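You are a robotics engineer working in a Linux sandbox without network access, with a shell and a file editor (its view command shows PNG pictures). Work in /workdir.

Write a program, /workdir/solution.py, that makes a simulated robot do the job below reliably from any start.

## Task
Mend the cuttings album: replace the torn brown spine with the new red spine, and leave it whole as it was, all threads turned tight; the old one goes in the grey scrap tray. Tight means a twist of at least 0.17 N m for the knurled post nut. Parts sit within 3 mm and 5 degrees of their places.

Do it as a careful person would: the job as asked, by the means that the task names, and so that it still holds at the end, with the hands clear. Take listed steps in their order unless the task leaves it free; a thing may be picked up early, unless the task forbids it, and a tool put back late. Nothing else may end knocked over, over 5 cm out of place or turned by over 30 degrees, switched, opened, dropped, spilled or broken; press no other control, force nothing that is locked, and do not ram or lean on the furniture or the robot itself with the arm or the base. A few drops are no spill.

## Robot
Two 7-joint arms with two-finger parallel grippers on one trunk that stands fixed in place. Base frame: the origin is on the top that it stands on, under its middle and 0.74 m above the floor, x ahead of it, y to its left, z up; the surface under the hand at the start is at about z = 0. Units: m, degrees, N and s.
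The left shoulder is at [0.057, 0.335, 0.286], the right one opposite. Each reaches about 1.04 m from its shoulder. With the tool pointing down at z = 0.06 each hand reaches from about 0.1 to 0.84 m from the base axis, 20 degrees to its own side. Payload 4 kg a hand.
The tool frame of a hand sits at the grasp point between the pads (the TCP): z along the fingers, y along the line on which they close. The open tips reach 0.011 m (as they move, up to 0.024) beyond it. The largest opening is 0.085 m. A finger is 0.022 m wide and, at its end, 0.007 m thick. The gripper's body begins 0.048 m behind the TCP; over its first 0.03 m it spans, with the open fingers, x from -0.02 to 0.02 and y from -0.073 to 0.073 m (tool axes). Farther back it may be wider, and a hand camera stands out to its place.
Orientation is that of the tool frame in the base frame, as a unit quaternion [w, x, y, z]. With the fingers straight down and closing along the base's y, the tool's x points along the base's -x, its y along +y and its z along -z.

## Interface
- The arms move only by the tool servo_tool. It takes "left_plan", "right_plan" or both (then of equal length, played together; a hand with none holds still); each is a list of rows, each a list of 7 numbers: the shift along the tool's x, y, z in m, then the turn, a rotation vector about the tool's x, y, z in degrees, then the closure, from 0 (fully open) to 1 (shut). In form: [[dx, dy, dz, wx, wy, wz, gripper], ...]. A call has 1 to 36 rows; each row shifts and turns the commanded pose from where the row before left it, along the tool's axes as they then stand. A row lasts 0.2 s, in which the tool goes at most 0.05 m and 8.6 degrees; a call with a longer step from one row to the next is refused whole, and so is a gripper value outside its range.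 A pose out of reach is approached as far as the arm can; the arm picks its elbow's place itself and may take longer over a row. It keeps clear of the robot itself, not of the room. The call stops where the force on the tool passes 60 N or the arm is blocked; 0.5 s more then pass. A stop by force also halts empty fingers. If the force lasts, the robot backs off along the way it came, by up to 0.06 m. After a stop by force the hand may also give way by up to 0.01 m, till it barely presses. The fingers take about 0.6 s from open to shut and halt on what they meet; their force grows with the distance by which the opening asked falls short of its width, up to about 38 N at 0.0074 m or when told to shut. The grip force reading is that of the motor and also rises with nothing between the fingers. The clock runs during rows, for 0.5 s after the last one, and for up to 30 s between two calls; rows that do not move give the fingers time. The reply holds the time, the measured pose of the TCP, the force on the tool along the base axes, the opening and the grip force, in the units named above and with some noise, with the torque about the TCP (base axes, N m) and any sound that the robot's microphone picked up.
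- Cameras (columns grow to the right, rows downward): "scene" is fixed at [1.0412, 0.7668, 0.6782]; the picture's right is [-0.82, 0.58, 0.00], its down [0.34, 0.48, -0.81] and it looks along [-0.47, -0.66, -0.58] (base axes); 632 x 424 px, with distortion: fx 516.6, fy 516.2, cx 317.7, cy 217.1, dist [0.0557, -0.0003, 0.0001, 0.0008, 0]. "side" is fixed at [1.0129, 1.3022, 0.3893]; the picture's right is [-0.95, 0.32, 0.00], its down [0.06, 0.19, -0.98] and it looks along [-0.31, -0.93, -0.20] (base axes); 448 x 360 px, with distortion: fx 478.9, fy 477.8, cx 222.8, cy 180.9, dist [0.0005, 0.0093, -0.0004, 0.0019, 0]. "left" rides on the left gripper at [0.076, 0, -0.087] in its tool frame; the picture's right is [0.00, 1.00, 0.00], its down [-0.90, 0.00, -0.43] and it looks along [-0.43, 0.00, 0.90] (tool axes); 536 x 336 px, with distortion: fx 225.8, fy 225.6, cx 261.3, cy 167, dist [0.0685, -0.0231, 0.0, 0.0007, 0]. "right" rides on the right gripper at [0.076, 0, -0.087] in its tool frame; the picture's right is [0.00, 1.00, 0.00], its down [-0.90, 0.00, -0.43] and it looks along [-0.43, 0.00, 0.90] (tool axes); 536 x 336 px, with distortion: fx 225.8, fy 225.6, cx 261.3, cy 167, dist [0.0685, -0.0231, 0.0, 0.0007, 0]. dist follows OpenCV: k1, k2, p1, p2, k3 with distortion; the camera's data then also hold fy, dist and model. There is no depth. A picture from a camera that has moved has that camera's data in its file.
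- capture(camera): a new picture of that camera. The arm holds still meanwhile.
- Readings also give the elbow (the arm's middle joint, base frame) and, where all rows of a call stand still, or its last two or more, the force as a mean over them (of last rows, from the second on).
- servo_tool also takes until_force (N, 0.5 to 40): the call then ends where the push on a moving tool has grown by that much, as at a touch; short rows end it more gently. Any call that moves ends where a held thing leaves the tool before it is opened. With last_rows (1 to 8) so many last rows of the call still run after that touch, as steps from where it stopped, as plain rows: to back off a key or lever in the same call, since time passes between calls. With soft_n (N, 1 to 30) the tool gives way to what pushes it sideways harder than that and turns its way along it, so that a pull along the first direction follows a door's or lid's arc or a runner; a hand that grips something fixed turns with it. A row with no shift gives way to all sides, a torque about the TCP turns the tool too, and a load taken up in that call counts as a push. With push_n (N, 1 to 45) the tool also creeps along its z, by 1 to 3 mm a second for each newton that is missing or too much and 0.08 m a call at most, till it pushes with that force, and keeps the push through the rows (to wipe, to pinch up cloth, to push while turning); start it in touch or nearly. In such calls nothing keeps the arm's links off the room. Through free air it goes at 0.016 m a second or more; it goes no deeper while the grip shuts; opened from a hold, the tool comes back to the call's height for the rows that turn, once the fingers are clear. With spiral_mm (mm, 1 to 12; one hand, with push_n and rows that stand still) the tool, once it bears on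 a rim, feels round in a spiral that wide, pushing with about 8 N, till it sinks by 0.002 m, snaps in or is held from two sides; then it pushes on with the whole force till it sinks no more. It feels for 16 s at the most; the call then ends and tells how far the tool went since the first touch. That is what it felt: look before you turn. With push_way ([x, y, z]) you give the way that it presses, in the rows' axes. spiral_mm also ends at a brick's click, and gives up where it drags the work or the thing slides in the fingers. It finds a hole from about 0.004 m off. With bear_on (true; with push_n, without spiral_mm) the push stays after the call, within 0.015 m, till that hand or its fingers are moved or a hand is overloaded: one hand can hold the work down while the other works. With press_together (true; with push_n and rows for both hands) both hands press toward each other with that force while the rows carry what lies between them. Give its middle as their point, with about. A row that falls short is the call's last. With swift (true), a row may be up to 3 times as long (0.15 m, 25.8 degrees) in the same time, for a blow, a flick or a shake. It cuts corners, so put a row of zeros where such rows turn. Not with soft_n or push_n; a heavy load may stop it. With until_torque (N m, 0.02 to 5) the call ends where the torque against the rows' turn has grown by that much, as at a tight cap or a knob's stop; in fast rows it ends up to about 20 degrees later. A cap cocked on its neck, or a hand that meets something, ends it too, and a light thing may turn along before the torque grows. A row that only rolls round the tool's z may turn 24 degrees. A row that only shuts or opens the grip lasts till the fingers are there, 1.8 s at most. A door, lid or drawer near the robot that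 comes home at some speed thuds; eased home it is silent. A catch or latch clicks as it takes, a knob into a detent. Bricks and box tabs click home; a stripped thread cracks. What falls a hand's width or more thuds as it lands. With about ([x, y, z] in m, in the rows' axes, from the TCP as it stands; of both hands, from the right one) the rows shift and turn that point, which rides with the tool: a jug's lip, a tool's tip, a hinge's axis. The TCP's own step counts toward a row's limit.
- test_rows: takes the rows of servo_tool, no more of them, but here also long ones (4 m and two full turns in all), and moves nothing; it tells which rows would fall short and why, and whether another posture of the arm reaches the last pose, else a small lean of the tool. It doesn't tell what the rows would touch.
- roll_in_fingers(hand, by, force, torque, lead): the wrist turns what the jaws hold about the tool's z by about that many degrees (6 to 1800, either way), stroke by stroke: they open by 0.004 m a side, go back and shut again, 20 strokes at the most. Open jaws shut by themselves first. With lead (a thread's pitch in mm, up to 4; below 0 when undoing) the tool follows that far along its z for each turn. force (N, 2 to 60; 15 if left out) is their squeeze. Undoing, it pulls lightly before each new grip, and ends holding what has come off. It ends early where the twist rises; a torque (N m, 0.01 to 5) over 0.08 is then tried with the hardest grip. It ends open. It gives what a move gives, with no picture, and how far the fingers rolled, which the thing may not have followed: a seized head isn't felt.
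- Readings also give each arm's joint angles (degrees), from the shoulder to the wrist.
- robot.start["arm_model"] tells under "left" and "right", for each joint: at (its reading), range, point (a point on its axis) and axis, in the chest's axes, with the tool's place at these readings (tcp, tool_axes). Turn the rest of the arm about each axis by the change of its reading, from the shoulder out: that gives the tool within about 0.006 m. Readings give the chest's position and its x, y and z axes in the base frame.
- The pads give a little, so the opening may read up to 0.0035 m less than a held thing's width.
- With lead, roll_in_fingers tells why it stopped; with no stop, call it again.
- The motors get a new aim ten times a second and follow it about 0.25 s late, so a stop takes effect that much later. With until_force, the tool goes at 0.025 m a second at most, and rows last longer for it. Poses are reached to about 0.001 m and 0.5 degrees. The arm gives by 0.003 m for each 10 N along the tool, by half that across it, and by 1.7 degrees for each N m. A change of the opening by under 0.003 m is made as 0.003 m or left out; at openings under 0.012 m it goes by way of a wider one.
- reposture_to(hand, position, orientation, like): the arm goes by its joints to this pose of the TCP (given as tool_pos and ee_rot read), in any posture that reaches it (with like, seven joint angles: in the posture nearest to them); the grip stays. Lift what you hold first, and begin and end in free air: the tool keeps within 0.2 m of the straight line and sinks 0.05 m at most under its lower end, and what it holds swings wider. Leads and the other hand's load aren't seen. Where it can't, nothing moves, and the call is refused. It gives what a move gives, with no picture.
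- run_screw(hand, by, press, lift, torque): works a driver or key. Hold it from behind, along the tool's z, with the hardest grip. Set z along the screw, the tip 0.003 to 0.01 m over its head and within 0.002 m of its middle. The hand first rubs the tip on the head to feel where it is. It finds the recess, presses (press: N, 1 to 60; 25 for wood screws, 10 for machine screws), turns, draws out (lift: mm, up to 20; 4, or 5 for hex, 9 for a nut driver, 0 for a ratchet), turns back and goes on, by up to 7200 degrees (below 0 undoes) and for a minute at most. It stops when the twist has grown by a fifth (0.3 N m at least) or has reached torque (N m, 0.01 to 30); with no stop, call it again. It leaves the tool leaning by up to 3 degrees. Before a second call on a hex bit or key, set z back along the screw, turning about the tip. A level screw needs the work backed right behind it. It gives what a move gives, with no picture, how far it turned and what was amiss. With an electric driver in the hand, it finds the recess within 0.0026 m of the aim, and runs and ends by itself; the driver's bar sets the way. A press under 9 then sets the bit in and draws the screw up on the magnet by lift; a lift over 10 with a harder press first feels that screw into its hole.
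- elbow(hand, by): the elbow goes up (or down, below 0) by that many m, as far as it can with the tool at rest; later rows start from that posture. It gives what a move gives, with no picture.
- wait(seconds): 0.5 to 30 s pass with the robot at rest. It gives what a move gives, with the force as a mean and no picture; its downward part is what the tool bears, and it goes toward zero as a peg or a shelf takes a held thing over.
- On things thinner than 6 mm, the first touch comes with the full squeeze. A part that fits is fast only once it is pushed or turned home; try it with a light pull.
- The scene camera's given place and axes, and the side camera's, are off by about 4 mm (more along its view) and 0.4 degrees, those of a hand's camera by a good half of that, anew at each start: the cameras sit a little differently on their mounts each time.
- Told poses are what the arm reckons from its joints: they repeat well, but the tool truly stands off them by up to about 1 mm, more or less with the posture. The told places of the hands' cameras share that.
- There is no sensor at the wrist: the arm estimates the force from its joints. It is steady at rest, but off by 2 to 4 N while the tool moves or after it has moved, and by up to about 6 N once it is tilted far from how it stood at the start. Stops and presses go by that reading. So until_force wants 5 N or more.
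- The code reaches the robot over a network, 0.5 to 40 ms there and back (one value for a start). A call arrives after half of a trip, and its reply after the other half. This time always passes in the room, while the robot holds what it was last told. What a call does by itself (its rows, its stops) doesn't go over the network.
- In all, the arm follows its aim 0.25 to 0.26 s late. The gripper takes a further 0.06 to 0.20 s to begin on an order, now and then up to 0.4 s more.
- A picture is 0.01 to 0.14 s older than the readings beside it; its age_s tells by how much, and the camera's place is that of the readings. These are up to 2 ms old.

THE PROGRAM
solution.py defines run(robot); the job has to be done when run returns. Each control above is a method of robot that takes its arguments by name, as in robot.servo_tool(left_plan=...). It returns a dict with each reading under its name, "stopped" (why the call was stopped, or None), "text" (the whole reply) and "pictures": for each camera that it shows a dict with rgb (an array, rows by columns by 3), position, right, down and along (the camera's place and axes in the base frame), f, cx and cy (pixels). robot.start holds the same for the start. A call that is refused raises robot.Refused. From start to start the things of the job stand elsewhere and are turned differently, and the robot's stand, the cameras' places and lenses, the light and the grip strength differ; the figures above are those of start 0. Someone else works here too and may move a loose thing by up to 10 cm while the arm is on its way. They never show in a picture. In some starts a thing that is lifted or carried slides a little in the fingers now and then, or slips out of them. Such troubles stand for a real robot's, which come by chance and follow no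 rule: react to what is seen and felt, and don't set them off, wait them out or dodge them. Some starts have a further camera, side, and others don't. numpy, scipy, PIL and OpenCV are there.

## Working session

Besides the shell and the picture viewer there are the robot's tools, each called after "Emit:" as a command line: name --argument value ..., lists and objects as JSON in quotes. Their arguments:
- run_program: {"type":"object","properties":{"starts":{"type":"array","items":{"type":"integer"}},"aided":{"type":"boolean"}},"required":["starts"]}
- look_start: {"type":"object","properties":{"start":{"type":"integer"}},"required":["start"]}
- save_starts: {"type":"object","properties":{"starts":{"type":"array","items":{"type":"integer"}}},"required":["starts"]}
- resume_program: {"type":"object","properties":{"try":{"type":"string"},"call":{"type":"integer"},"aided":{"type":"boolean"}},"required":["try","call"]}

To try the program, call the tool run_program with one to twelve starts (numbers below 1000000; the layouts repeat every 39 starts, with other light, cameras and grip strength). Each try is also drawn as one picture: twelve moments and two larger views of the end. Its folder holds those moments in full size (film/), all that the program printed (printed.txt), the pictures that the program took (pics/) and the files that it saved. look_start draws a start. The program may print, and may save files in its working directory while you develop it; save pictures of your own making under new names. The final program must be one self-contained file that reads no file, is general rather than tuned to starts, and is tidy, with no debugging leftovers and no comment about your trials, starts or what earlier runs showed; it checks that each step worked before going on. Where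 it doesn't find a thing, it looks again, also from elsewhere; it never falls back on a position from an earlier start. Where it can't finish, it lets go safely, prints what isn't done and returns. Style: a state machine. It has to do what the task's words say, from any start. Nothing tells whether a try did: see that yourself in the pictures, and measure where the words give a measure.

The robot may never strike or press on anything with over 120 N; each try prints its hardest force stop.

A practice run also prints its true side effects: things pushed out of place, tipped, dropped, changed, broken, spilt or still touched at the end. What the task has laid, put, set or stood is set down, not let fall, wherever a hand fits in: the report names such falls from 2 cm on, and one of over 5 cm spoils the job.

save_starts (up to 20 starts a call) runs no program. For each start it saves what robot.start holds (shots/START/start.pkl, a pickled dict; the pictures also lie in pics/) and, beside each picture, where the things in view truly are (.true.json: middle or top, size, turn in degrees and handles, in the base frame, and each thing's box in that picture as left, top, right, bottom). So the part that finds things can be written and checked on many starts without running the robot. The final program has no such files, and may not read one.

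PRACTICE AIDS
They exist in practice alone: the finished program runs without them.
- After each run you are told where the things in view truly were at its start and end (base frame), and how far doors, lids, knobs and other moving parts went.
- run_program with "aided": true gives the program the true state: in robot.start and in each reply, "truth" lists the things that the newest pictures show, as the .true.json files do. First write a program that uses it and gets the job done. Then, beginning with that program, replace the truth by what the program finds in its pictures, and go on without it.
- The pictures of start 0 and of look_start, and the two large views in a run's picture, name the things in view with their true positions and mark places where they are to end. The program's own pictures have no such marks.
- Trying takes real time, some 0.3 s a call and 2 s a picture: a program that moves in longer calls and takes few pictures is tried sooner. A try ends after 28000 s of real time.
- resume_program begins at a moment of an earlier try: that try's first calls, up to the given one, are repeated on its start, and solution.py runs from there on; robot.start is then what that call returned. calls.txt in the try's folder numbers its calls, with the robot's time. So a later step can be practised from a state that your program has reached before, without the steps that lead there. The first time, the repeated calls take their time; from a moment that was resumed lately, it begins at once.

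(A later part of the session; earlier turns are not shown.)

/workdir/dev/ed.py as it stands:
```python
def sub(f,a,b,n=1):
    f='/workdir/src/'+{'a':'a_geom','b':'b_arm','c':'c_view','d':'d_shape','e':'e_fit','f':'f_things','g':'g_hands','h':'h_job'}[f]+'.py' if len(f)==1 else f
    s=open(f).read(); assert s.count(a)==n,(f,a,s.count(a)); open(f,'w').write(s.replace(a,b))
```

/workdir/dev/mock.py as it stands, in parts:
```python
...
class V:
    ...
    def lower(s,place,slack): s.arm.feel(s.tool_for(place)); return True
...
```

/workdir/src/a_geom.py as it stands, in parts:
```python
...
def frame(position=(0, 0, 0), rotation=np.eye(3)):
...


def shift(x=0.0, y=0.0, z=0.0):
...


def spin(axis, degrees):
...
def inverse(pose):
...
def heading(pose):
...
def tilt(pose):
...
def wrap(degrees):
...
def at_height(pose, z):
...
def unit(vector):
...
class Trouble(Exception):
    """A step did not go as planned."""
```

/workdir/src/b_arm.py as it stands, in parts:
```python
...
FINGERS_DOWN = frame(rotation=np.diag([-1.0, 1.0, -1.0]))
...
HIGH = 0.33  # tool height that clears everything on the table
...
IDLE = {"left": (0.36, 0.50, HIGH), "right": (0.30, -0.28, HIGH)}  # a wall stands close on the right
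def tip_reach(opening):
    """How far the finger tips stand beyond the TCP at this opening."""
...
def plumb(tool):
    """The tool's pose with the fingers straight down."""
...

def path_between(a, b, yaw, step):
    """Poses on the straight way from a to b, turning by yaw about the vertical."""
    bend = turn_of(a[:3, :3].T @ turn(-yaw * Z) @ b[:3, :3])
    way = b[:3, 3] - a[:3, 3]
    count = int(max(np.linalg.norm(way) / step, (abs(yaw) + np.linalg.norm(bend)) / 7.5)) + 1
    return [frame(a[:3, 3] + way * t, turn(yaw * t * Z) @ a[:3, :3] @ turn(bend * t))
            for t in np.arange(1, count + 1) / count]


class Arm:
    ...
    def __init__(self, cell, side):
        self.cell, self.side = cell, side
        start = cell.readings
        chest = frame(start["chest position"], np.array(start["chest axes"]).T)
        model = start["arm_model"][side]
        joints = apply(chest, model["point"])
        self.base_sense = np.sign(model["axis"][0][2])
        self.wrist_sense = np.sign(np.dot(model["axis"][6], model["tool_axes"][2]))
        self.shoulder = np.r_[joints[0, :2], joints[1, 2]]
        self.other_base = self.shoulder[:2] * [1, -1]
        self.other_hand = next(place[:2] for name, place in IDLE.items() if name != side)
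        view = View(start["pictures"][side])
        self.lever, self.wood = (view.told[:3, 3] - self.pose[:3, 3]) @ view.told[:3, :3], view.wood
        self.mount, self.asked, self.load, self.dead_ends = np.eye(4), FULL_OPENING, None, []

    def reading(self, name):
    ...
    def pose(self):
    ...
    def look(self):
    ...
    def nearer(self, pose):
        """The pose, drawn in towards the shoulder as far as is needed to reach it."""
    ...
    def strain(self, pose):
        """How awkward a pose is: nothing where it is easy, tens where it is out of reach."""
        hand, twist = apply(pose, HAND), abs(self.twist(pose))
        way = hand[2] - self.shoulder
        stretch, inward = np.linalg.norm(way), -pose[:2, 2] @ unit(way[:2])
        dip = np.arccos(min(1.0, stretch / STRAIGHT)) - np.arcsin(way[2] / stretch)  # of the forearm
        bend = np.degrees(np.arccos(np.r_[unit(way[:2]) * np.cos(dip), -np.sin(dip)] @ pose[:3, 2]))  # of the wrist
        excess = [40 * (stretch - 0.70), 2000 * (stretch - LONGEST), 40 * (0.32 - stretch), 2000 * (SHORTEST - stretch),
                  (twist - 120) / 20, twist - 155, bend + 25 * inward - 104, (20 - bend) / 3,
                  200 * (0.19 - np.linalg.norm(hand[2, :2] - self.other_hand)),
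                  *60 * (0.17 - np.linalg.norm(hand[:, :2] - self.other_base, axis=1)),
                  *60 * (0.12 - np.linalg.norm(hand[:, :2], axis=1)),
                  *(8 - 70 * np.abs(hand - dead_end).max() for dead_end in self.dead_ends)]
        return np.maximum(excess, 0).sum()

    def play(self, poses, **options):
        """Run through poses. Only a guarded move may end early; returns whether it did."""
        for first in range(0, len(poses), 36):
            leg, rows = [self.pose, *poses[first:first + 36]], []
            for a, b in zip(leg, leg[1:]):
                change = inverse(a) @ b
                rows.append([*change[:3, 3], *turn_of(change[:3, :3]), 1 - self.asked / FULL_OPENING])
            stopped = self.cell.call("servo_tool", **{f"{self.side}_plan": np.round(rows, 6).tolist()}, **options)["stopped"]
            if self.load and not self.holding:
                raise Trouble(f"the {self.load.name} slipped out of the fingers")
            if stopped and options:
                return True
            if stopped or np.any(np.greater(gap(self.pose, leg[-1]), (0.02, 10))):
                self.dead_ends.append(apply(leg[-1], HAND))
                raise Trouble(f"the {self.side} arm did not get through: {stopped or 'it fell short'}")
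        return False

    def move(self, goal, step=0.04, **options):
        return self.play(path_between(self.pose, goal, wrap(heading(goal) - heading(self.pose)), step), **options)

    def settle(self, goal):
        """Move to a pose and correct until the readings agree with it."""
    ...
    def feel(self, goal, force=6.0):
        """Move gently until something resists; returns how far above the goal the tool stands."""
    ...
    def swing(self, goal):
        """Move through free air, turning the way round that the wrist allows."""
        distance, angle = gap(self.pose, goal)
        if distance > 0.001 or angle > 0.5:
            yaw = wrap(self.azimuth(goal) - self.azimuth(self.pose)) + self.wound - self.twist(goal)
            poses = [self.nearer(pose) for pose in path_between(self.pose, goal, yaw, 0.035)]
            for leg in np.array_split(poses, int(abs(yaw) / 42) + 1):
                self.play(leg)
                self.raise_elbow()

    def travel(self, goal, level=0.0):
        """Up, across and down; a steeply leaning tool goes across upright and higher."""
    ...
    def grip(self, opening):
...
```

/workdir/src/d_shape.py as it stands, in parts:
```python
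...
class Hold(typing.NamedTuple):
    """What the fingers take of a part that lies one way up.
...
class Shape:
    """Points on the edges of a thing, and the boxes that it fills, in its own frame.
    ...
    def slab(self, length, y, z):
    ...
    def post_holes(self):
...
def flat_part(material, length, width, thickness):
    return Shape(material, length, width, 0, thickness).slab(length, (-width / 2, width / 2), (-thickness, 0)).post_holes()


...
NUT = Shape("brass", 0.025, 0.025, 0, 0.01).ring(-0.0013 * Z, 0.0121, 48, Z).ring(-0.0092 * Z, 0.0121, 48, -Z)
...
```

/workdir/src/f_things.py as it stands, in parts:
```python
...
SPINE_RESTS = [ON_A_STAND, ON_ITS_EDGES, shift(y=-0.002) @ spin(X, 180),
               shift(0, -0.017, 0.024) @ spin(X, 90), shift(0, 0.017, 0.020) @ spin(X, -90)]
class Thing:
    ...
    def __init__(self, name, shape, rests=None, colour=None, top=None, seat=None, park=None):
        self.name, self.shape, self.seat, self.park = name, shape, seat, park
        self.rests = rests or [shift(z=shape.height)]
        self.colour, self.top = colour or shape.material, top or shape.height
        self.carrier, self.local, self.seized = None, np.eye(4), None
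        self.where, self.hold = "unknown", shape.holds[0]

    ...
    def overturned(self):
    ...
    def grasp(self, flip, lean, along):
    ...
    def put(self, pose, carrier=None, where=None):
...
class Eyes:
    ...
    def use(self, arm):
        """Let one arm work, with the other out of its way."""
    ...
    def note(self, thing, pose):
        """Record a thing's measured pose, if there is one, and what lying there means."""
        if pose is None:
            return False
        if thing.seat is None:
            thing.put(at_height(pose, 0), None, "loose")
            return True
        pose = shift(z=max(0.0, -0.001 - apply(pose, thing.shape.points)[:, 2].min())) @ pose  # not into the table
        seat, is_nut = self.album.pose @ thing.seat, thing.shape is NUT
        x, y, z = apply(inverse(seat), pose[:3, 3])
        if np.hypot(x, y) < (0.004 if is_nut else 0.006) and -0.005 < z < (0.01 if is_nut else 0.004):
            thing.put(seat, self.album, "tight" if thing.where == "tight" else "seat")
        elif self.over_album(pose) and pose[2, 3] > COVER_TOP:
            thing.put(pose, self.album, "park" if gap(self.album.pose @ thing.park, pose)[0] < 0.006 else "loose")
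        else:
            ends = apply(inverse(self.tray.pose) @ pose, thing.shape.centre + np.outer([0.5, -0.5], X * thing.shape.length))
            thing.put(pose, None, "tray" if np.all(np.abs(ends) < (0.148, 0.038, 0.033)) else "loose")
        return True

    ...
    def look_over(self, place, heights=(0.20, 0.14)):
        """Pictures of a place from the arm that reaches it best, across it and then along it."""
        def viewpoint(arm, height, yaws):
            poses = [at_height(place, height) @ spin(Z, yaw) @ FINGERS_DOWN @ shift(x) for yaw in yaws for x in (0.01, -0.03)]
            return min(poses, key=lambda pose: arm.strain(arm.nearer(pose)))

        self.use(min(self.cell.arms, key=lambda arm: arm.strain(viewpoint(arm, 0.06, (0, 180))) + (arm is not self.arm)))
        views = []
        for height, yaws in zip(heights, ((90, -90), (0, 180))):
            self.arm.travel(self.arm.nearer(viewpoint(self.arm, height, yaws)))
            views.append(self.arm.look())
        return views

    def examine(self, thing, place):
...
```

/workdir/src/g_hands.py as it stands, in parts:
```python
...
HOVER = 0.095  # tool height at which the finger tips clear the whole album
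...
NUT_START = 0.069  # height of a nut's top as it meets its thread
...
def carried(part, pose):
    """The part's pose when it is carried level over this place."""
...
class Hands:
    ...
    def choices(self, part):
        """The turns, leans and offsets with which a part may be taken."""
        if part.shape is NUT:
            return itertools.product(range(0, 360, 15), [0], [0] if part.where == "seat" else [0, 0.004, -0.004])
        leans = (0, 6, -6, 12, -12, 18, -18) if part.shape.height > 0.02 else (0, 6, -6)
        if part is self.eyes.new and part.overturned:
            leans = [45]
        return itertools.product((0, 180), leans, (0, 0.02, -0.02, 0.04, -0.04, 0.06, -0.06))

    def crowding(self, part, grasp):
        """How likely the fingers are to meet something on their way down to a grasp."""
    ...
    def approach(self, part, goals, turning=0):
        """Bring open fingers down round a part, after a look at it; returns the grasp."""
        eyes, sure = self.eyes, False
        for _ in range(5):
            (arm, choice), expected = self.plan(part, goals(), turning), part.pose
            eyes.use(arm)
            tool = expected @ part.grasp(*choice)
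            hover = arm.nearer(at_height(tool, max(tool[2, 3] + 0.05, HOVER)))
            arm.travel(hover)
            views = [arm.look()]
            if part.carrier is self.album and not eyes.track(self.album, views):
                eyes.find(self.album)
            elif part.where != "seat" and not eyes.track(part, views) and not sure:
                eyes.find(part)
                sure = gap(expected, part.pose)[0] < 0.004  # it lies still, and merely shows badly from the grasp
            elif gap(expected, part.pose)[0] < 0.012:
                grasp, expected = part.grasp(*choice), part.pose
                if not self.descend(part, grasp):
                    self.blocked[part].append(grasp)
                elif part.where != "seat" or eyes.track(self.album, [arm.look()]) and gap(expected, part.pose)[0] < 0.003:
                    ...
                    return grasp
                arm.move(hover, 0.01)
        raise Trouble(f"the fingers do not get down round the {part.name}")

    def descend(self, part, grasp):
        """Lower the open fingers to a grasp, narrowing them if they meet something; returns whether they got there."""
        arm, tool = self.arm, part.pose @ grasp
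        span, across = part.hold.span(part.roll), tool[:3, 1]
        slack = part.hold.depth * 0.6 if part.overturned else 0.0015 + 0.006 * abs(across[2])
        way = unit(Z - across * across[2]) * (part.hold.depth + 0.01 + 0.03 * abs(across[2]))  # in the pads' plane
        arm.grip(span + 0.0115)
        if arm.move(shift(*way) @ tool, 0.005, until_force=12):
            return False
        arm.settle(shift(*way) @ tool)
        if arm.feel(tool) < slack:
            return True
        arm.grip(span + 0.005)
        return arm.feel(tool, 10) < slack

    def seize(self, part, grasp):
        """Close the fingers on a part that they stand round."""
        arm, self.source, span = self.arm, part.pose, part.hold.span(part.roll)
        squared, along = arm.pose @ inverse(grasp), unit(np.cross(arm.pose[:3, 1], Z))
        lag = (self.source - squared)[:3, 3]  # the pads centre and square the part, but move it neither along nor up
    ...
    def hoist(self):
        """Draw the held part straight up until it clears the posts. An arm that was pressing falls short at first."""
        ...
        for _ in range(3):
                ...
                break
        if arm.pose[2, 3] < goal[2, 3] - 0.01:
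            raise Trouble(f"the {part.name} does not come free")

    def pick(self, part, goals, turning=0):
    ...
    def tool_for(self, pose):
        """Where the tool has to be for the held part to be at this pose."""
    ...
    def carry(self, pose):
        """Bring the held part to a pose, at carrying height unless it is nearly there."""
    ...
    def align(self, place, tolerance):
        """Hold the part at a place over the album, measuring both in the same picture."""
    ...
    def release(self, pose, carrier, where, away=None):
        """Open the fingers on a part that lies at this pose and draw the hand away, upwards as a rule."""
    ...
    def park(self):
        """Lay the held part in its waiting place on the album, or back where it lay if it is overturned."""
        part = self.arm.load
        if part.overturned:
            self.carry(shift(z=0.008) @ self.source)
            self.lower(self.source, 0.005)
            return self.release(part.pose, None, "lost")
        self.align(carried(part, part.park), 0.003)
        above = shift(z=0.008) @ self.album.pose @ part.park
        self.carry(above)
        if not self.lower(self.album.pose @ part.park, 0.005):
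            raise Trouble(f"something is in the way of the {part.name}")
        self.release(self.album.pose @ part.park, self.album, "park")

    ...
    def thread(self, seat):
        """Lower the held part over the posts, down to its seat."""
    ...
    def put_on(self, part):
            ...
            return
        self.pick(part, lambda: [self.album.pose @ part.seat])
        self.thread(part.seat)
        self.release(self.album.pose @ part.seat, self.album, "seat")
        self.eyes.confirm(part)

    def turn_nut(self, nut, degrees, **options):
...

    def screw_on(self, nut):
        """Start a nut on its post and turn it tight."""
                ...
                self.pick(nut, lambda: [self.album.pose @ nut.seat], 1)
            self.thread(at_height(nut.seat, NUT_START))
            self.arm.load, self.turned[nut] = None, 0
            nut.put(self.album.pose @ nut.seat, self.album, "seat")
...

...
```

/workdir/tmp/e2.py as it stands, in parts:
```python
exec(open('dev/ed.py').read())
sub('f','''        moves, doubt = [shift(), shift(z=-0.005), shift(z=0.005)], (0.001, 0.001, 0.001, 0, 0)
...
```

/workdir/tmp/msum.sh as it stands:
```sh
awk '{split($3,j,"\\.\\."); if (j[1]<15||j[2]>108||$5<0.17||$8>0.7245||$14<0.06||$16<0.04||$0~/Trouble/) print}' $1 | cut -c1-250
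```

```bash
cd /workdir; cat > tmp/e3.py <<'EOF'
exec(open('dev/ed.py').read())
# bridge from where the arm really is
sub('b','''        for first in range(0, len(poses), 36):
            leg, rows = [self.pose, *poses[first:first + 36]], []
''','''        for first in range(0, len(poses), 33):
            leg, rows = [self.pose, *path_between(self.pose, poses[first], 0.045), *poses[first + 1:first + 33]], []
''')
sub('b','''def path_between(a, b, yaw, step):
    """Poses on the straight way from a to b, turning by yaw about the vertical."""
''','''def path_between(a, b, step, yaw=None):
    """Poses on the straight way from a to b, turning by yaw about the vertical, or the short way round."""
    yaw = wrap(heading(b) - heading(a)) if yaw is None else yaw
''')
sub('b','path_between(self.pose, goal, wrap(heading(goal) - heading(self.pose)), step)','path_between(self.pose, goal, step)')
sub('b','path_between(self.pose, goal, yaw, 0.035)','path_between(self.pose, goal, 0.035, yaw)')
sub('b','''                  200 * (0.19 - np.linalg.norm(hand[2, :2] - self.other_hand)),
''','''                  *200 * (0.19 - np.linalg.norm(np.minimum(hand, (np.inf, np.inf, HIGH)) - self.other_hand, axis=1)),
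''')
sub('b','next(place[:2] for name, place in IDLE.items() if name != side)','next(place for name, place in IDLE.items() if name != side)')
# viewpoints drawn back
sub('f','''        def viewpoint(arm, height, yaws):
            poses = [at_height(place, height) @ spin(Z, yaw) @ FINGERS_DOWN @ shift(x) for yaw in yaws for x in (0.01, -0.03)]
            return min(poses, key=lambda pose: arm.strain(arm.nearer(pose)))

        self.use(min(self.cell.arms, key=lambda arm: arm.strain(viewpoint(arm, 0.06, (0, 180))) + (arm is not self.arm)))
        views = []
        for height, yaws in zip(heights, ((90, -90), (0, 180))):
            self.arm.travel(self.arm.nearer(viewpoint(self.arm, height, yaws)))
            views.append(self.arm.look())
        return views
''','''        def viewpoint(arm, height, yaws, drawn_back=(0,)):
            back = height * unit(np.subtract(IDLE[arm.side][:2], place[:2, 3]))
            poses = [(share, shift(*share * back) @ at_height(place, height) @ spin(Z, yaw) @ FINGERS_DOWN @ shift(x))
                     for share in drawn_back for yaw in yaws for x in (0.01, -0.03)]
            return min(poses, key=lambda entry: 4 * entry[0] + arm.strain(arm.nearer(entry[1])))[1]

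        self.use(min(self.cell.arms, key=lambda arm: arm.strain(viewpoint(arm, 0.06, (0, 180))) + (arm is not self.arm)))
        views = []
        for height, yaws in zip(heights, ((90, -90), (0, 180))):
            self.arm.travel(self.arm.nearer(viewpoint(self.arm, height, yaws, (0, 0.25, 0.5, 0.75))))
            views.append(self.arm.look())
        return views
''')
# nut on its post
sub('g','''        if arm.pose[2, 3] < goal[2, 3] - 0.01:
''','''        if arm.pose[2, 3] < goal[2, 3] - 0.01 or part.shape is NUT and arm.reading("contact_force")[2] < -7:
''')
sub('g','''            self.thread(at_height(nut.seat, NUT_START))
''','''            self.set_on_post(nut)
''')
sub('g','''    def screw_on(self, nut):''','''    def set_on_post(self, nut):
        """Stand the held nut on its post. Where it touches tells whether it sat in the fingers as it seemed to."""
        arm, above = self.arm, at_height(nut.seat, NUT_START + 0.007)
        for _ in range(3):
            self.align(above, 0.0006)
            arm.settle(self.tool_for(self.album.pose @ above))
            arm.feel(self.tool_for(shift(z=-0.011) @ self.album.pose @ above))
            if abs(nut.pose[2, 3] - NUT_START) < 0.003:
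                return
            nut.seized = nut.local = inverse(arm.pose) @ at_height(arm.pose @ nut.seized, NUT_START)
            self.hoist()
        raise Trouble("a nut does not come to rest on its post")

    def screw_on(self, nut):''')
# flat parts on edge
sub('d','''    return Shape(material, length, width, 0, thickness).slab(length, (-width / 2, width / 2), (-thickness, 0)).post_holes()
''','''    shape = Shape(material, length, width, 0, thickness).slab(length, (-width / 2, width / 2), (-thickness, 0))
    shape.holds += [Hold(shift(0, side * width / 2, -thickness / 2) @ spin(X, -90 * side), thickness, width / 2, width)
                    for side in (1, -1)]  # on an edge
    return shape.post_holes()
''')
sub('f','''        self.rests = rests or [shift(z=shape.height)]
''','''        self.rests = rests or [shift(z=hold.height) @ inverse(hold.top) for hold in shape.holds]
''')
sub('f','''        if np.hypot(x, y) < (0.004 if is_nut else 0.006) and -0.005 < z < (0.01 if is_nut else 0.004):
''','''        if np.hypot(x, y) < (0.004 if is_nut else 0.006) and -0.005 < z < (0.01 if is_nut else 0.004) and tilt(pose) < 25:
''')
sub('g','''        if part is self.eyes.new and part.overturned:
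            goals = [part.pose]
''','''        if part.overturned and part is not self.eyes.old:
            goals = [part.pose]
''')
sub('g','''        """Lay the held part in its waiting place on the album, or back where it lay if it is overturned."""
        part = self.arm.load
        if part.overturned:
            self.carry(shift(z=0.008) @ self.source)
            self.lower(self.source, 0.005)
            return self.release(part.pose, None, "lost")
        self.align(carried(part, part.park), 0.003)
        above = shift(z=0.008) @ self.album.pose @ part.park
        self.carry(above)
        if not self.lower(self.album.pose @ part.park, 0.005):
''','''        """Lay the held part in its waiting place on the album, or back where it lay if it is an overturned spine."""
        part, place = self.arm.load, self.arm.load.park
        if part.overturned and part.rests is SPINE_RESTS:
            self.carry(shift(z=0.008) @ self.source)
            self.lower(self.source, 0.005)
            return self.release(part.pose, None, "lost")
        if part.overturned:  # held on edge, it is leant over until it will sink flat
            place = shift(0, 0, 0.4 * part.shape.width) @ place @ spin(X, np.copysign(58, part.pose[2, 1]))
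        self.align(carried(part, place), 0.003)
        self.carry(shift(z=0.008) @ self.album.pose @ place)
        if not self.lower(self.album.pose @ place, 0.005):
''')
sub('g','''        self.pick(part, lambda: [self.album.pose @ part.seat])
        self.thread(part.seat)
''','''        self.pick(part, lambda: [self.album.pose @ part.seat])
        if part.overturned:
            raise Trouble(f"the {part.name} has to be laid flat first")
        self.thread(part.seat)
''')
# drag
sub('g','''                arm.move(hover, 0.01)
        raise Trouble(f"the fingers do not get down round the {part.name}")
''','''                arm.move(hover, 0.01)
        if part.where == "loose" and len(self.blocked[part]) > 2:
            self.drag(part, part.grasp(choice[0], 0, 0))
        raise Trouble(f"the fingers do not get down round the {part.name}")

    def drag(self, part, grasp):
        """Pull a part away from what it lies against, with the shut fingers pressed on its top."""
        arm, top = self.arm, part.pose @ part.hold.top
        self.blocked[part].clear()
        moves = [shift(*side * 0.02 * grasp[:3, 1]) for side in (1, -1)]
        moved = part.pose @ min(moves, key=lambda move: self.crowding(part, move @ grasp))
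        way = (moved - part.pose)[:3, 3] * (1, 1, 0)
        tool = frame(top[:3, 3] + 0.15 * way + tip_reach(0) * Z, plumb(part.pose @ grasp)[:3, :3])
        arm.grip(0)
        arm.travel(at_height(tool, HOVER))
        arm.settle(at_height(tool, HOVER))
        if arm.feel(shift(z=-0.005) @ tool) < 0.01:
            arm.move(shift(*way) @ arm.pose, 0.003, push_n=8)
            part.put(moved, part.carrier)
        arm.move(at_height(arm.pose, HOVER), 0.01)
        arm.grip(0.04)
''')
EOF
python3 tmp/e3.py; python3 dev/mock.py > tmp/mock2.out 2>&1;  diff <(cut -d' ' -f1,20- tmp/mock.out) <(cut -d' ' -f1,20- tmp/mock2.out) | cut -c1-200; sh tmp/msum.sh tmp/mock2.out; grep -n 'RECOVER' runs/029_start199/log.txt | head -3; cat runs/029_start199/calls.txt | sed -n '360,368p' | cut -c1-150
```

```text
1,39c1,39
< 0 0.17 nut:l nut:l bar:l str:l bro:l+6 red:l str:l bar:l nut:l nut:l 
< 1 0.21 nut:l nut:l bar:l str:l bro:r red:l str:l bar:l nut:l nut:l 
< 2 0.14 nut:l nut:l bar:l str:l bro:r red:ld18 red:l str:l bar:l nut:l nut:l {'twist': 'SURVEY'}
< 3 0.20 REPOSTURE nut:l nut:r bar:r str:r bro:r red:ld11 red:r str:r bar:r nut:r nut:r 
< 4 0.17 nut:l nut:l bar:l str:l bro:r red:ld18 red:l str:l bar:l nut:l nut:l 
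< 5 0.12 nut:l nut:l bar:l str:l bro:l red:l str:l bar:l nut:l nut:l 
< 6 0.17 nut:l nut:l bar:l str:l bro:r red:l str:l bar:l nut:l nut:l 
< 7 0.25 nut:l nut:l bar:l str:l bro:r red:l str:l bar:l nut:l nut:l {'twist': 'SURVEY'}
< 8 0.24 nut:l nut:l bar:l str:l bro:r red:l str:l bar:l nut:l nut:l {'twist': 'SURVEY'}
< 9 0.17 nut:l nut:l bar:l str:l bro:r red:ld18 red:l str:l bar:l nut:l nut:l 
< 10 0.17 nut:l nut:l bar:l str:l bro:l red:l str:l bar:l nut:l nut:l 
< 11 0.25 nut:l nut:r bar:l str:l bro:r-12 red:ld18 red:l str:l bar:l nut:l nut:r 
< 12 0.17 nut:l nut:l bar:l str:l bro:l+6 red:l str:l bar:l nut:l nut:l {'twist': 'SURVEY'}
< 13 0.24 nut:l nut:l bar:l str:l bro:r red:l str:l bar:l nut:l nut:l 
< 14 0.21 nut:l nut:r bar:r str:r bro:r red:ld20 red:l str:l bar:l nut:l nut:r 
< 15 0.20 nut:l nut:l bar:l str:l bro:r red:l str:l bar:l nut:l nut:l 
< 16 0.17 nut:l nut:l bar:l str:l bro:r red:ld18 red:l str:l bar:l nut:l nut:l 
< 17 0.30 nut:l nut:l bar:l str:l bro:r red:ld18 red:l str:l bar:l nut:l nut:l 
< 18 0.24 nut:l nut:r bar:r str:r bro:r red:ld18 red:r str:r bar:r nut:r nut:r 
< 19 0.12 nut:l nut:l bar:l str:l bro:l red:l str:l bar:l nut:l nut:l 
< 20 0.20 nut:l nut:l bar:l str:l bro:r red:l str:l bar:l nut:l nut:l 
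< 21 0.23 nut:l nut:l bar:l str:l bro:r red:l str:l bar:l nut:l nut:l {'twist': 'SURVEY'}
< 22 0.30 nut:r nut:r bar:r str:r bro:l-6 red:r-6@2 str:r bar:r nut:r nut:r 
< 23 0.20 nut:r nut:r bar:r str:r bro:r red:ld20 red:r str:r bar:r nut:r nut:r {'eaflet': 'FIT_SPINE'}
< 24 0.17 nut:l nut:l bar:l str:l bro:l+6 red:l str:l bar:l nut:l nut:l 
< 25 0.30 REPOSTURE nut:r nut:r bar:r str:r bro:l red:r str:r bar:r nut:r nut:r 
< 26 0.17 nut:l nut:l bar:l str:l bro:l red:l str:l bar:l nut:l nut:l 
< 27 0.17 nut:l nut:l bar:l str:l bro:r red:l str:l bar:l nut:l nut:l 
< 28 0.17 nut:l nut:l bar:l str:l bro:l red:l str:l bar:l nut:l nut:l 
< 29 0.19 nut:l nut:l bar:l str:l bro:r red:ld18 red:l str:l bar:l nut:l nut:l 
< 30 0.25 nut:l nut:r bar:r str:r bro:r red:l+6 str:r bar:r nut:r nut:r 
< 31 0.21 nut:l nut:r bar:r str:r bro:r red:ld20 red:r str:r bar:r nut:r nut:r 
< 32 0.23 nut:l nut:r bar:l str:l bro:r-6 red:l str:l bar:l nut:l nut:r 
< 33 0.21 nut:l nut:l bar:l str:l bro:r red:ld20 red:l str:l bar:l nut:l nut:l {'twist': 'SURVEY'}
< 34 0.22 nut:l nut:l bar:l str:l bro:r red:ld20 red:l str:l bar:l nut:l nut:l 
< 35 0.20 nut:l nut:l bar:l str:l bro:r red:l str:l bar:l nut:l nut:l 
< 36 0.30 nut:l nut:l bar:l str:l bro:r red:l str:l bar:l nut:l nut:l 
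< 37 0.22 nut:l nut:r bar:r str:r bro:r red:l str:l bar:l nut:l nut:r {'twist': 'SURVEY'}
< 38 0.23 nut:l nut:r bar:r str:r bro:r red:l str:l bar:l nut:l nut:r {'twist': 'SURVEY'}
---
> 0 0.17 nut:l nut:l bar:l str:l bro:l+6 red:l str:l bar:l nut:l Trouble while turning the post nuts tight: a nut does not come to rest on its post. nut:l Trouble while turning the post nuts tight: a 
> 1 0.21 nut:l nut:l bar:l str:l bro:r red:l str:l bar:l nut:l Trouble while turning the post nuts tight: a nut does not come to rest on its post. nut:l Trouble while turning the post nuts tight: a nu
> 2 0.14 nut:l nut:l bar:l str:l bro:r red:ld18 red:l str:l bar:l nut:l Trouble while turning the post nuts tight: a nut does not come to rest on its post. nut:l Trouble while turning the post nuts ti
> 3 0.20 REPOSTURE nut:l nut:r bar:r str:r bro:r red:ld11 red:r str:r bar:r nut:r Trouble while turning the post nuts tight: a nut does not come to rest on its post. nut:r Trouble while turning the po
> 4 0.17 nut:l nut:l bar:l str:l bro:r red:ld18 red:l str:l bar:l nut:l Trouble while turning the post nuts tight: a nut does not come to rest on its post. nut:l Trouble while turning the post nuts ti
> 5 0.12 nut:l nut:l bar:l str:l bro:l red:l str:l bar:l nut:l Trouble while turning the post nuts tight: a nut does not come to rest on its post. nut:l Trouble while turning the post nuts tight: a nu
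> 6 0.17 nut:l nut:l bar:l str:l bro:r red:l str:l bar:l nut:l Trouble while turning the post nuts tight: a nut does not come to rest on its post. nut:l Trouble while turning the post nuts tight: a nu
> 7 0.25 nut:l nut:l bar:l str:l bro:r red:l str:l bar:l nut:l Trouble while turning the post nuts tight: a nut does not come to rest on its post. nut:l Trouble while turning the post nuts tight: a nu
> 8 0.24 nut:l nut:l bar:l str:l bro:r red:l str:l bar:l nut:l Trouble while turning the post nuts tight: a nut does not come to rest on its post. nut:l Trouble while turning the post nuts tight: a nu
> 9 0.17 nut:l nut:l bar:l str:l bro:r red:ld18 red:l str:l bar:l nut:l Trouble while turning the post nuts tight: a nut does not come to rest on its post. nut:l Trouble while turning the post nuts ti
> 10 0.17 nut:l nut:l bar:l str:l bro:l red:l str:l bar:l nut:l Trouble while turning the post nuts tight: a nut does not come to rest on its post. nut:l Trouble while turning the post nuts tight: a n
> 11 0.25 nut:l nut:r bar:l str:l bro:r-12 red:ld18 red:l str:l bar:l nut:l Trouble while turning the post nuts tight: a nut does not come to rest on its post. nut:l Trouble while turning the post nut
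> 12 0.17 nut:l nut:l bar:l str:l bro:l+6 red:l str:l bar:l nut:l Trouble while turning the post nuts tight: a nut does not come to rest on its post. nut:l Trouble while turning the post nuts tight: a
> 13 0.24 nut:l nut:l bar:l str:l bro:r red:l str:l bar:l nut:l Trouble while turning the post nuts tight: a nut does not come to rest on its post. nut:l Trouble while turning the post nuts tight: a n
> 14 0.21 nut:l nut:r bar:r str:r bro:r red:ld20 red:l str:l bar:l nut:l Trouble while turning the post nuts tight: a nut does not come to rest on its post. nut:l Trouble while turning the post nuts t
> 15 0.20 nut:l nut:l bar:l str:l bro:r red:l str:l bar:l nut:l Trouble while turning the post nuts tight: a nut does not come to rest on its post. nut:l Trouble while turning the post nuts tight: a n
> 16 0.17 nut:l nut:l bar:l str:l bro:r red:ld18 red:l str:l bar:l nut:l Trouble while turning the post nuts tight: a nut does not come to rest on its post. nut:l Trouble while turning the post nuts t
> 17 0.30 nut:l nut:l bar:l str:l bro:r red:ld18 red:l str:l bar:l nut:l Trouble while turning the post nuts tight: a nut does not come to rest on its post. nut:l Trouble while turning the post nuts t
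> 18 0.24 nut:l nut:r bar:r str:r bro:r red:ld18 red:r str:r bar:r nut:r Trouble while turning the post nuts tight: a nut does not come to rest on its post. nut:r Trouble while turning the post nuts t
> 19 0.12 nut:l nut:l bar:l str:l bro:l red:l str:l bar:l nut:l Trouble while turning the post nuts tight: a nut does not come to rest on its post. nut:l Trouble while turning the post nuts tight: a n
> 20 0.20 nut:l nut:l bar:l str:l bro:r red:l str:l bar:l nut:l Trouble while turning the post nuts tight: a nut does not come to rest on its post. nut:l Trouble while turning the post nuts tight: a n
> 21 0.23 nut:l nut:l bar:l str:l bro:r red:l str:l bar:l nut:l Trouble while turning the post nuts tight: a nut does not come to rest on its post. nut:l Trouble while turning the post nuts tight: a n
> 22 0.30 nut:r nut:r bar:r str:r bro:l-6 red:r-6@2 str:r bar:r nut:r Trouble while turning the post nuts tight: a nut does not come to rest on its post. nut:r Trouble while turning the post nuts tigh
> 23 0.20 nut:r nut:r bar:r str:r bro:r red:ld20 red:r str:r bar:r nut:r Trouble while turning the post nuts tight: a nut does not come to rest on its post. nut:r Trouble while turning the post nuts t
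> 24 0.17 nut:l nut:l bar:l str:l bro:l+6 red:l str:l bar:l nut:l Trouble while turning the post nuts tight: a nut does not come to rest on its post. nut:l Trouble while turning the post nuts tight: a
> 25 0.30 REPOSTURE nut:r nut:r bar:r str:r bro:l red:r str:r bar:r nut:r Trouble while turning the post nuts tight: a nut does not come to rest on its post. nut:r Trouble while turning the post nuts 
> 26 0.17 nut:l nut:l bar:l str:l bro:l red:l str:l bar:l nut:l Trouble while turning the post nuts tight: a nut does not come to rest on its post. nut:l Trouble while turning the post nuts tight: a n
> 27 0.17 nut:l nut:l bar:l str:l bro:r red:l str:l bar:l nut:l Trouble while turning the post nuts tight: a nut does not come to rest on its post. nut:l Trouble while turning the post nuts tight: a n
> 28 0.17 nut:l nut:l bar:l str:l bro:l red:l str:l bar:l nut:l Trouble while turning the post nuts tight: a nut does not come to rest on its post. nut:l Trouble while turning the post nuts tight: a n
> 29 0.19 nut:l nut:l bar:l str:l bro:r red:ld18 red:l str:l bar:l nut:l Trouble while turning the post nuts tight: a nut does not come to rest on its post. nut:l Trouble while turning the post nuts t
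> 30 0.25 nut:l nut:r bar:r str:r bro:r red:l+6 str:r bar:r nut:r Trouble while turning the post nuts tight: a nut does not come to rest on its post. nut:r Trouble while turning the post nuts tight: a
> 31 0.21 nut:l nut:r bar:r str:r bro:r red:ld20 red:r str:r bar:r nut:r Trouble while turning the post nuts tight: a nut does not come to rest on its post. nut:r Trouble while turning the post nuts t
> 32 0.23 nut:l nut:r bar:l str:l bro:r-6 red:l str:l bar:l nut:l Trouble while turning the post nuts tight: a nut does not come to rest on its post. nut:l Trouble while turning the post nuts tight: a
> 33 0.21 nut:l nut:l bar:l str:l bro:r red:ld20 red:l str:l bar:l nut:l Trouble while turning the post nuts tight: a nut does not come to rest on its post. nut:l Trouble while turning the post nuts t
> 34 0.22 nut:l nut:l bar:l str:l bro:r red:ld20 red:l str:l bar:l nut:l Trouble while turning the post nuts tight: a nut does not come to rest on its post. nut:l Trouble while turning the post nuts t
> 35 0.20 nut:l nut:l bar:l str:l bro:r red:l str:l bar:l nut:l Trouble while turning the post nuts tight: a nut does not come to rest on its post. nut:l Trouble while turning the post nuts tight: a n
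> 36 0.30 nut:l nut:l bar:l str:l bro:r red:l str:l bar:l nut:l Trouble while turning the post nuts tight: a nut does not come to rest on its post. nut:l Trouble while turning the post nuts tight: a n
> 37 0.22 nut:l nut:r bar:r str:r bro:r red:l str:l bar:l nut:l Trouble while turning the post nuts tight: a nut does not come to rest on its post. nut:l Trouble while turning the post nuts tight: a n
> 38 0.23 nut:l nut:r bar:r str:r bro:r red:l str:l bar:l nut:l Trouble while turning the post nuts tight: a nut does not come to rest on its post. nut:l Trouble while turning the post nuts tight: a n
0 J6 48..102 oth 0.21 t906 long 0.724 short 0.430 tw 115 base 0.30 leaf 0.14 ham 0.06 wall 0.17 nut:l nut:l bar:l str:l bro:l+6 red:l str:l bar:l nut:l Trouble while turning the post nuts tight: a nut does not come to rest on its post. nut:l Trouble 
1 J6 46..95 oth 0.30 t903 long 0.691 short 0.430 tw 160 base 0.30 leaf 0.11 ham 0.04 wall 0.21 nut:l nut:l bar:l str:l bro:r red:l str:l bar:l nut:l Trouble while turning the post nuts tight: a nut does not come to rest on its post. nut:l Trouble whi
2 J6 26..102 oth 0.19 t977 long 0.724 short 0.430 tw 174 base 0.30 leaf 0.09 ham 0.04 wall 0.14 nut:l nut:l bar:l str:l bro:r red:ld18 red:l str:l bar:l nut:l Trouble while turning the post nuts tight: a nut does not come to rest on its post. nut:l T
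3 J6 42..102 oth 0.27 t984 long 0.724 short 0.348 tw 115 base 0.29 leaf 0.07 ham 0.07 wall 0.20 REPOSTURE nut:l nut:r bar:r str:r bro:r red:ld11 red:r str:r bar:r nut:r Trouble while turning the post nuts tight: a nut does not come to rest on its pos
4 J6 23..102 oth 0.19 t965 long 0.724 short 0.424 tw 115 base 0.30 leaf 0.05 ham 0.03 wall 0.17 nut:l nut:l bar:l str:l bro:r red:ld18 red:l str:l bar:l nut:l Trouble while turning the post nuts tight: a nut does not come to rest on its post. nut:l T
5 J6 42..102 oth 0.25 t915 long 0.724 short 0.380 tw 146 base 0.30 leaf 0.06 ham 0.09 wall 0.12 nut:l nut:l bar:l str:l bro:l red:l str:l bar:l nut:l Trouble while turning the post nuts tight: a nut does not come to rest on its post. nut:l Trouble wh
6 J6 40..102 oth 0.23 t928 long 0.724 short 0.365 tw 146 base 0.30 leaf 0.05 ham 0.07 wall 0.17 nut:l nut:l bar:l str:l bro:r red:l str:l bar:l nut:l Trouble while turning the post nuts tight: a nut does not come to rest on its post. nut:l Trouble wh
7 J6 44..92 oth 0.29 t916 long 0.650 short 0.429 tw 161 base 0.30 leaf 0.08 ham 0.09 wall 0.25 nut:l nut:l bar:l str:l bro:r red:l str:l bar:l nut:l Trouble while turning the post nuts tight: a nut does not come to rest on its post. nut:l Trouble whi
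8 J6 48..101 oth 0.30 t929 long 0.723 short 0.430 tw 166 base 0.30 leaf 0.12 ham 0.07 wall 0.24 nut:l nut:l bar:l str:l bro:r red:l str:l bar:l nut:l Trouble while turning the post nuts tight: a nut does not come to rest on its post. nut:l Trouble wh
9 J6 24..102 oth 0.21 t981 long 0.724 short 0.427 tw 115 base 0.30 leaf 0.09 ham 0.04 wall 0.17 nut:l nut:l bar:l str:l bro:r red:ld18 red:l str:l bar:l nut:l Trouble while turning the post nuts tight: a nut does not come to rest on its post. nut:l T
10 J6 43..98 oth 0.22 t919 long 0.724 short 0.403 tw 146 base 0.30 leaf 0.05 ham 0.06 wall 0.17 nut:l nut:l bar:l str:l bro:l red:l str:l bar:l nut:l Trouble while turning the post nuts tight: a nut does not come to rest on its post. nut:l Trouble wh
11 J6 36..102 oth 0.30 t969 long 0.724 short 0.430 tw 122 base 0.30 leaf 0.17 ham 0.06 wall 0.25 nut:l nut:r bar:l str:l bro:r-12 red:ld18 red:l str:l bar:l nut:l Trouble while turning the post nuts tight: a nut does not come to rest on its post. nut
12 J6 46..102 oth 0.21 t935 long 0.724 short 0.430 tw 161 base 0.30 leaf 0.10 ham 0.06 wall 0.17 nut:l nut:l bar:l str:l bro:l+6 red:l str:l bar:l nut:l Trouble while turning the post nuts tight: a nut does not come to rest on its post. nut:l Trouble
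13 J6 46..99 oth 0.30 t912 long 0.724 short 0.430 tw 152 base 0.30 leaf 0.09 ham 0.07 wall 0.24 nut:l nut:l bar:l str:l bro:r red:l str:l bar:l nut:l Trouble while turning the post nuts tight: a nut does not come to rest on its post. nut:l Trouble wh
14 J6 30..102 oth 0.25 t962 long 0.724 short 0.414 tw 119 base 0.30 leaf 0.08 ham 0.05 wall 0.21 nut:l nut:r bar:r str:r bro:r red:ld20 red:l str:l bar:l nut:l Trouble while turning the post nuts tight: a nut does not come to rest on its post. nut:l 
15 J6 44..90 oth 0.23 t921 long 0.628 short 0.429 tw 119 base 0.30 leaf 0.07 ham 0.06 wall 0.20 nut:l nut:l bar:l str:l bro:r red:l str:l bar:l nut:l Trouble while turning the post nuts tight: a nut does not come to rest on its post. nut:l Trouble wh
16 J6 28..102 oth 0.30 t955 long 0.724 short 0.430 tw 115 base 0.30 leaf 0.11 ham 0.06 wall 0.17 nut:l nut:l bar:l str:l bro:r red:ld18 red:l str:l bar:l nut:l Trouble while turning the post nuts tight: a nut does not come to rest on its post. nut:l 
17 J6 29..102 oth 0.29 t959 long 0.724 short 0.430 tw 115 base 0.30 leaf 0.07 ham 0.30 wall 0.30 nut:l nut:l bar:l str:l bro:r red:ld18 red:l str:l bar:l nut:l Trouble while turning the post nuts tight: a nut does not come to rest on its post. nut:l 
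18 J6 30..102 oth 0.30 t1004 long 0.724 short 0.431 tw 120 base 0.30 leaf 0.16 ham 0.06 wall 0.24 nut:l nut:r bar:r str:r bro:r red:ld18 red:r str:r bar:r nut:r Trouble while turning the post nuts tight: a nut does not come to rest on its post. nut:r
19 J6 40..99 oth 0.22 t917 long 0.713 short 0.343 tw 115 base 0.27 leaf 0.03 ham 0.08 wall 0.12 nut:l nut:l bar:l str:l bro:l red:l str:l bar:l nut:l Trouble while turning the post nuts tight: a nut does not come to rest on its post. nut:l Trouble wh
20 J6 47..96 oth 0.28 t906 long 0.703 short 0.430 tw 151 base 0.30 leaf 0.13 ham 0.07 wall 0.20 nut:l nut:l bar:l str:l bro:r red:l str:l bar:l nut:l Trouble while turning the post nuts tight: a nut does not come to rest on its post. nut:l Trouble wh
21 J6 38..96 oth 0.30 t905 long 0.704 short 0.419 tw 160 base 0.30 leaf 0.05 ham 0.06 wall 0.23 nut:l nut:l bar:l str:l bro:r red:l str:l bar:l nut:l Trouble while turning the post nuts tight: a nut does not come to rest on its post. nut:l Trouble wh
22 J6 44..107 oth 0.29 t922 long 0.724 short 0.313 tw 128 base 0.07 leaf 0.04 ham 0.30 wall 0.30 nut:r nut:r bar:r str:r bro:l-6 red:r-6@2 str:r bar:r nut:r Trouble while turning the post nuts tight: a nut does not come to rest on its post. nut:r Tro
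23 J6 18..102 oth 0.27 t1011 long 0.724 short 0.323 tw 132 base 0.30 leaf 0.02 ham 0.30 wall 0.20 nut:r nut:r bar:r str:r bro:r red:ld20 red:r str:r bar:r nut:r Trouble while turning the post nuts tight: a nut does not come to rest on its post. nut:r
24 J6 46..102 oth 0.24 t901 long 0.724 short 0.430 tw 150 base 0.30 leaf 0.09 ham 0.06 wall 0.17 nut:l nut:l bar:l str:l bro:l+6 red:l str:l bar:l nut:l Trouble while turning the post nuts tight: a nut does not come to rest on its post. nut:l Trouble
25 J6 39..102 oth 0.29 t935 long 0.724 short 0.313 tw 125 base 0.09 leaf 0.05 ham 0.30 wall 0.30 REPOSTURE nut:r nut:r bar:r str:r bro:l red:r str:r bar:r nut:r Trouble while turning the post nuts tight: a nut does not come to rest on its post. nut:r
26 J6 51..102 oth 0.22 t920 long 0.724 short 0.431 tw 151 base 0.30 leaf 0.09 ham 0.08 wall 0.17 nut:l nut:l bar:l str:l bro:l red:l str:l bar:l nut:l Trouble while turning the post nuts tight: a nut does not come to rest on its post. nut:l Trouble w
27 J6 44..103 oth 0.23 t916 long 0.724 short 0.430 tw 120 base 0.30 leaf 0.07 ham 0.08 wall 0.17 nut:l nut:l bar:l str:l bro:r red:l str:l bar:l nut:l Trouble while turning the post nuts tight: a nut does not come to rest on its post. nut:l Trouble w
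28 J6 46..102 oth 0.20 t907 long 0.724 short 0.430 tw 115 base 0.30 leaf 0.09 ham 0.05 wall 0.17 nut:l nut:l bar:l str:l bro:l red:l str:l bar:l nut:l Trouble while turning the post nuts tight: a nut does not come to rest on its post. nut:l Trouble w
29 J6 23..93 oth 0.25 t963 long 0.663 short 0.377 tw 115 base 0.30 leaf 0.07 ham 0.03 wall 0.19 nut:l nut:l bar:l str:l bro:r red:ld18 red:l str:l bar:l nut:l Trouble while turning the post nuts tight: a nut does not come to rest on its post. nut:l T
30 J6 47..102 oth 0.30 t959 long 0.724 short 0.430 tw 123 base 0.30 leaf 0.05 ham 0.30 wall 0.25 nut:l nut:r bar:r str:r bro:r red:l+6 str:r bar:r nut:r Trouble while turning the post nuts tight: a nut does not come to rest on its post. nut:r Trouble
31 J6 32..102 oth 0.27 t991 long 0.724 short 0.426 tw 115 base 0.30 leaf 0.09 ham 0.05 wall 0.21 nut:l nut:r bar:r str:r bro:r red:ld20 red:r str:r bar:r nut:r Trouble while turning the post nuts tight: a nut does not come to rest on its post. nut:r 
32 J6 46..103 oth 0.30 t932 long 0.724 short 0.428 tw 117 base 0.30 leaf 0.10 ham 0.04 wall 0.23 nut:l nut:r bar:l str:l bro:r-6 red:l str:l bar:l nut:l Trouble while turning the post nuts tight: a nut does not come to rest on its post. nut:l Trouble
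33 J6 24..97 oth 0.27 t959 long 0.695 short 0.395 tw 166 base 0.30 leaf 0.11 ham 0.04 wall 0.21 nut:l nut:l bar:l str:l bro:r red:ld20 red:l str:l bar:l nut:l Trouble while turning the post nuts tight: a nut does not come to rest on its post. nut:l T
34 J6 32..100 oth 0.30 t948 long 0.714 short 0.430 tw 120 base 0.30 leaf 0.10 ham 0.07 wall 0.22 nut:l nut:l bar:l str:l bro:r red:ld20 red:l str:l bar:l nut:l Trouble while turning the post nuts tight: a nut does not come to rest on its post. nut:l 
35 J6 40..90 oth 0.23 t921 long 0.621 short 0.424 tw 115 base 0.30 leaf 0.05 ham 0.04 wall 0.20 nut:l nut:l bar:l str:l bro:r red:l str:l bar:l nut:l Trouble while turning the post nuts tight: a nut does not come to rest on its post. nut:l Trouble wh
36 J6 22..100 oth 0.28 t928 long 0.717 short 0.295 tw 115 base 0.30 leaf 0.10 ham 0.30 wall 0.30 nut:l nut:l bar:l str:l bro:r red:l str:l bar:l nut:l Trouble while turning the post nuts tight: a nut does not come to rest on its post. nut:l Trouble w
37 J6 48..102 oth 0.30 t929 long 0.724 short 0.430 tw 167 base 0.30 leaf 0.12 ham 0.08 wall 0.22 nut:l nut:r bar:r str:r bro:r red:l str:l bar:l nut:l Trouble while turning the post nuts tight: a nut does not come to rest on its post. nut:l Trouble w
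38 J6 45..102 oth 0.29 t921 long 0.724 short 0.412 tw 169 base 0.30 leaf 0.09 ham 0.05 wall 0.23 nut:l nut:r bar:r str:r bro:r red:l str:l bar:l nut:l Trouble while turning the post nuts tight: a nut does not come to rest on its post. nut:l Trouble w
159: 771.9 #364 RECOVER
193: 867.0 #452 RECOVER
219: 951.1 #529 RECOVER
360 769.6 s servo_tool
361 770.3 s servo_tool
362 770.3 s capture
363 771.1 s servo_tool
364 771.9 s servo_tool
365 773.0 s servo_tool
366 774.3 s servo_tool
367 775.2 s servo_tool
368 776.8 s servo_tool
```

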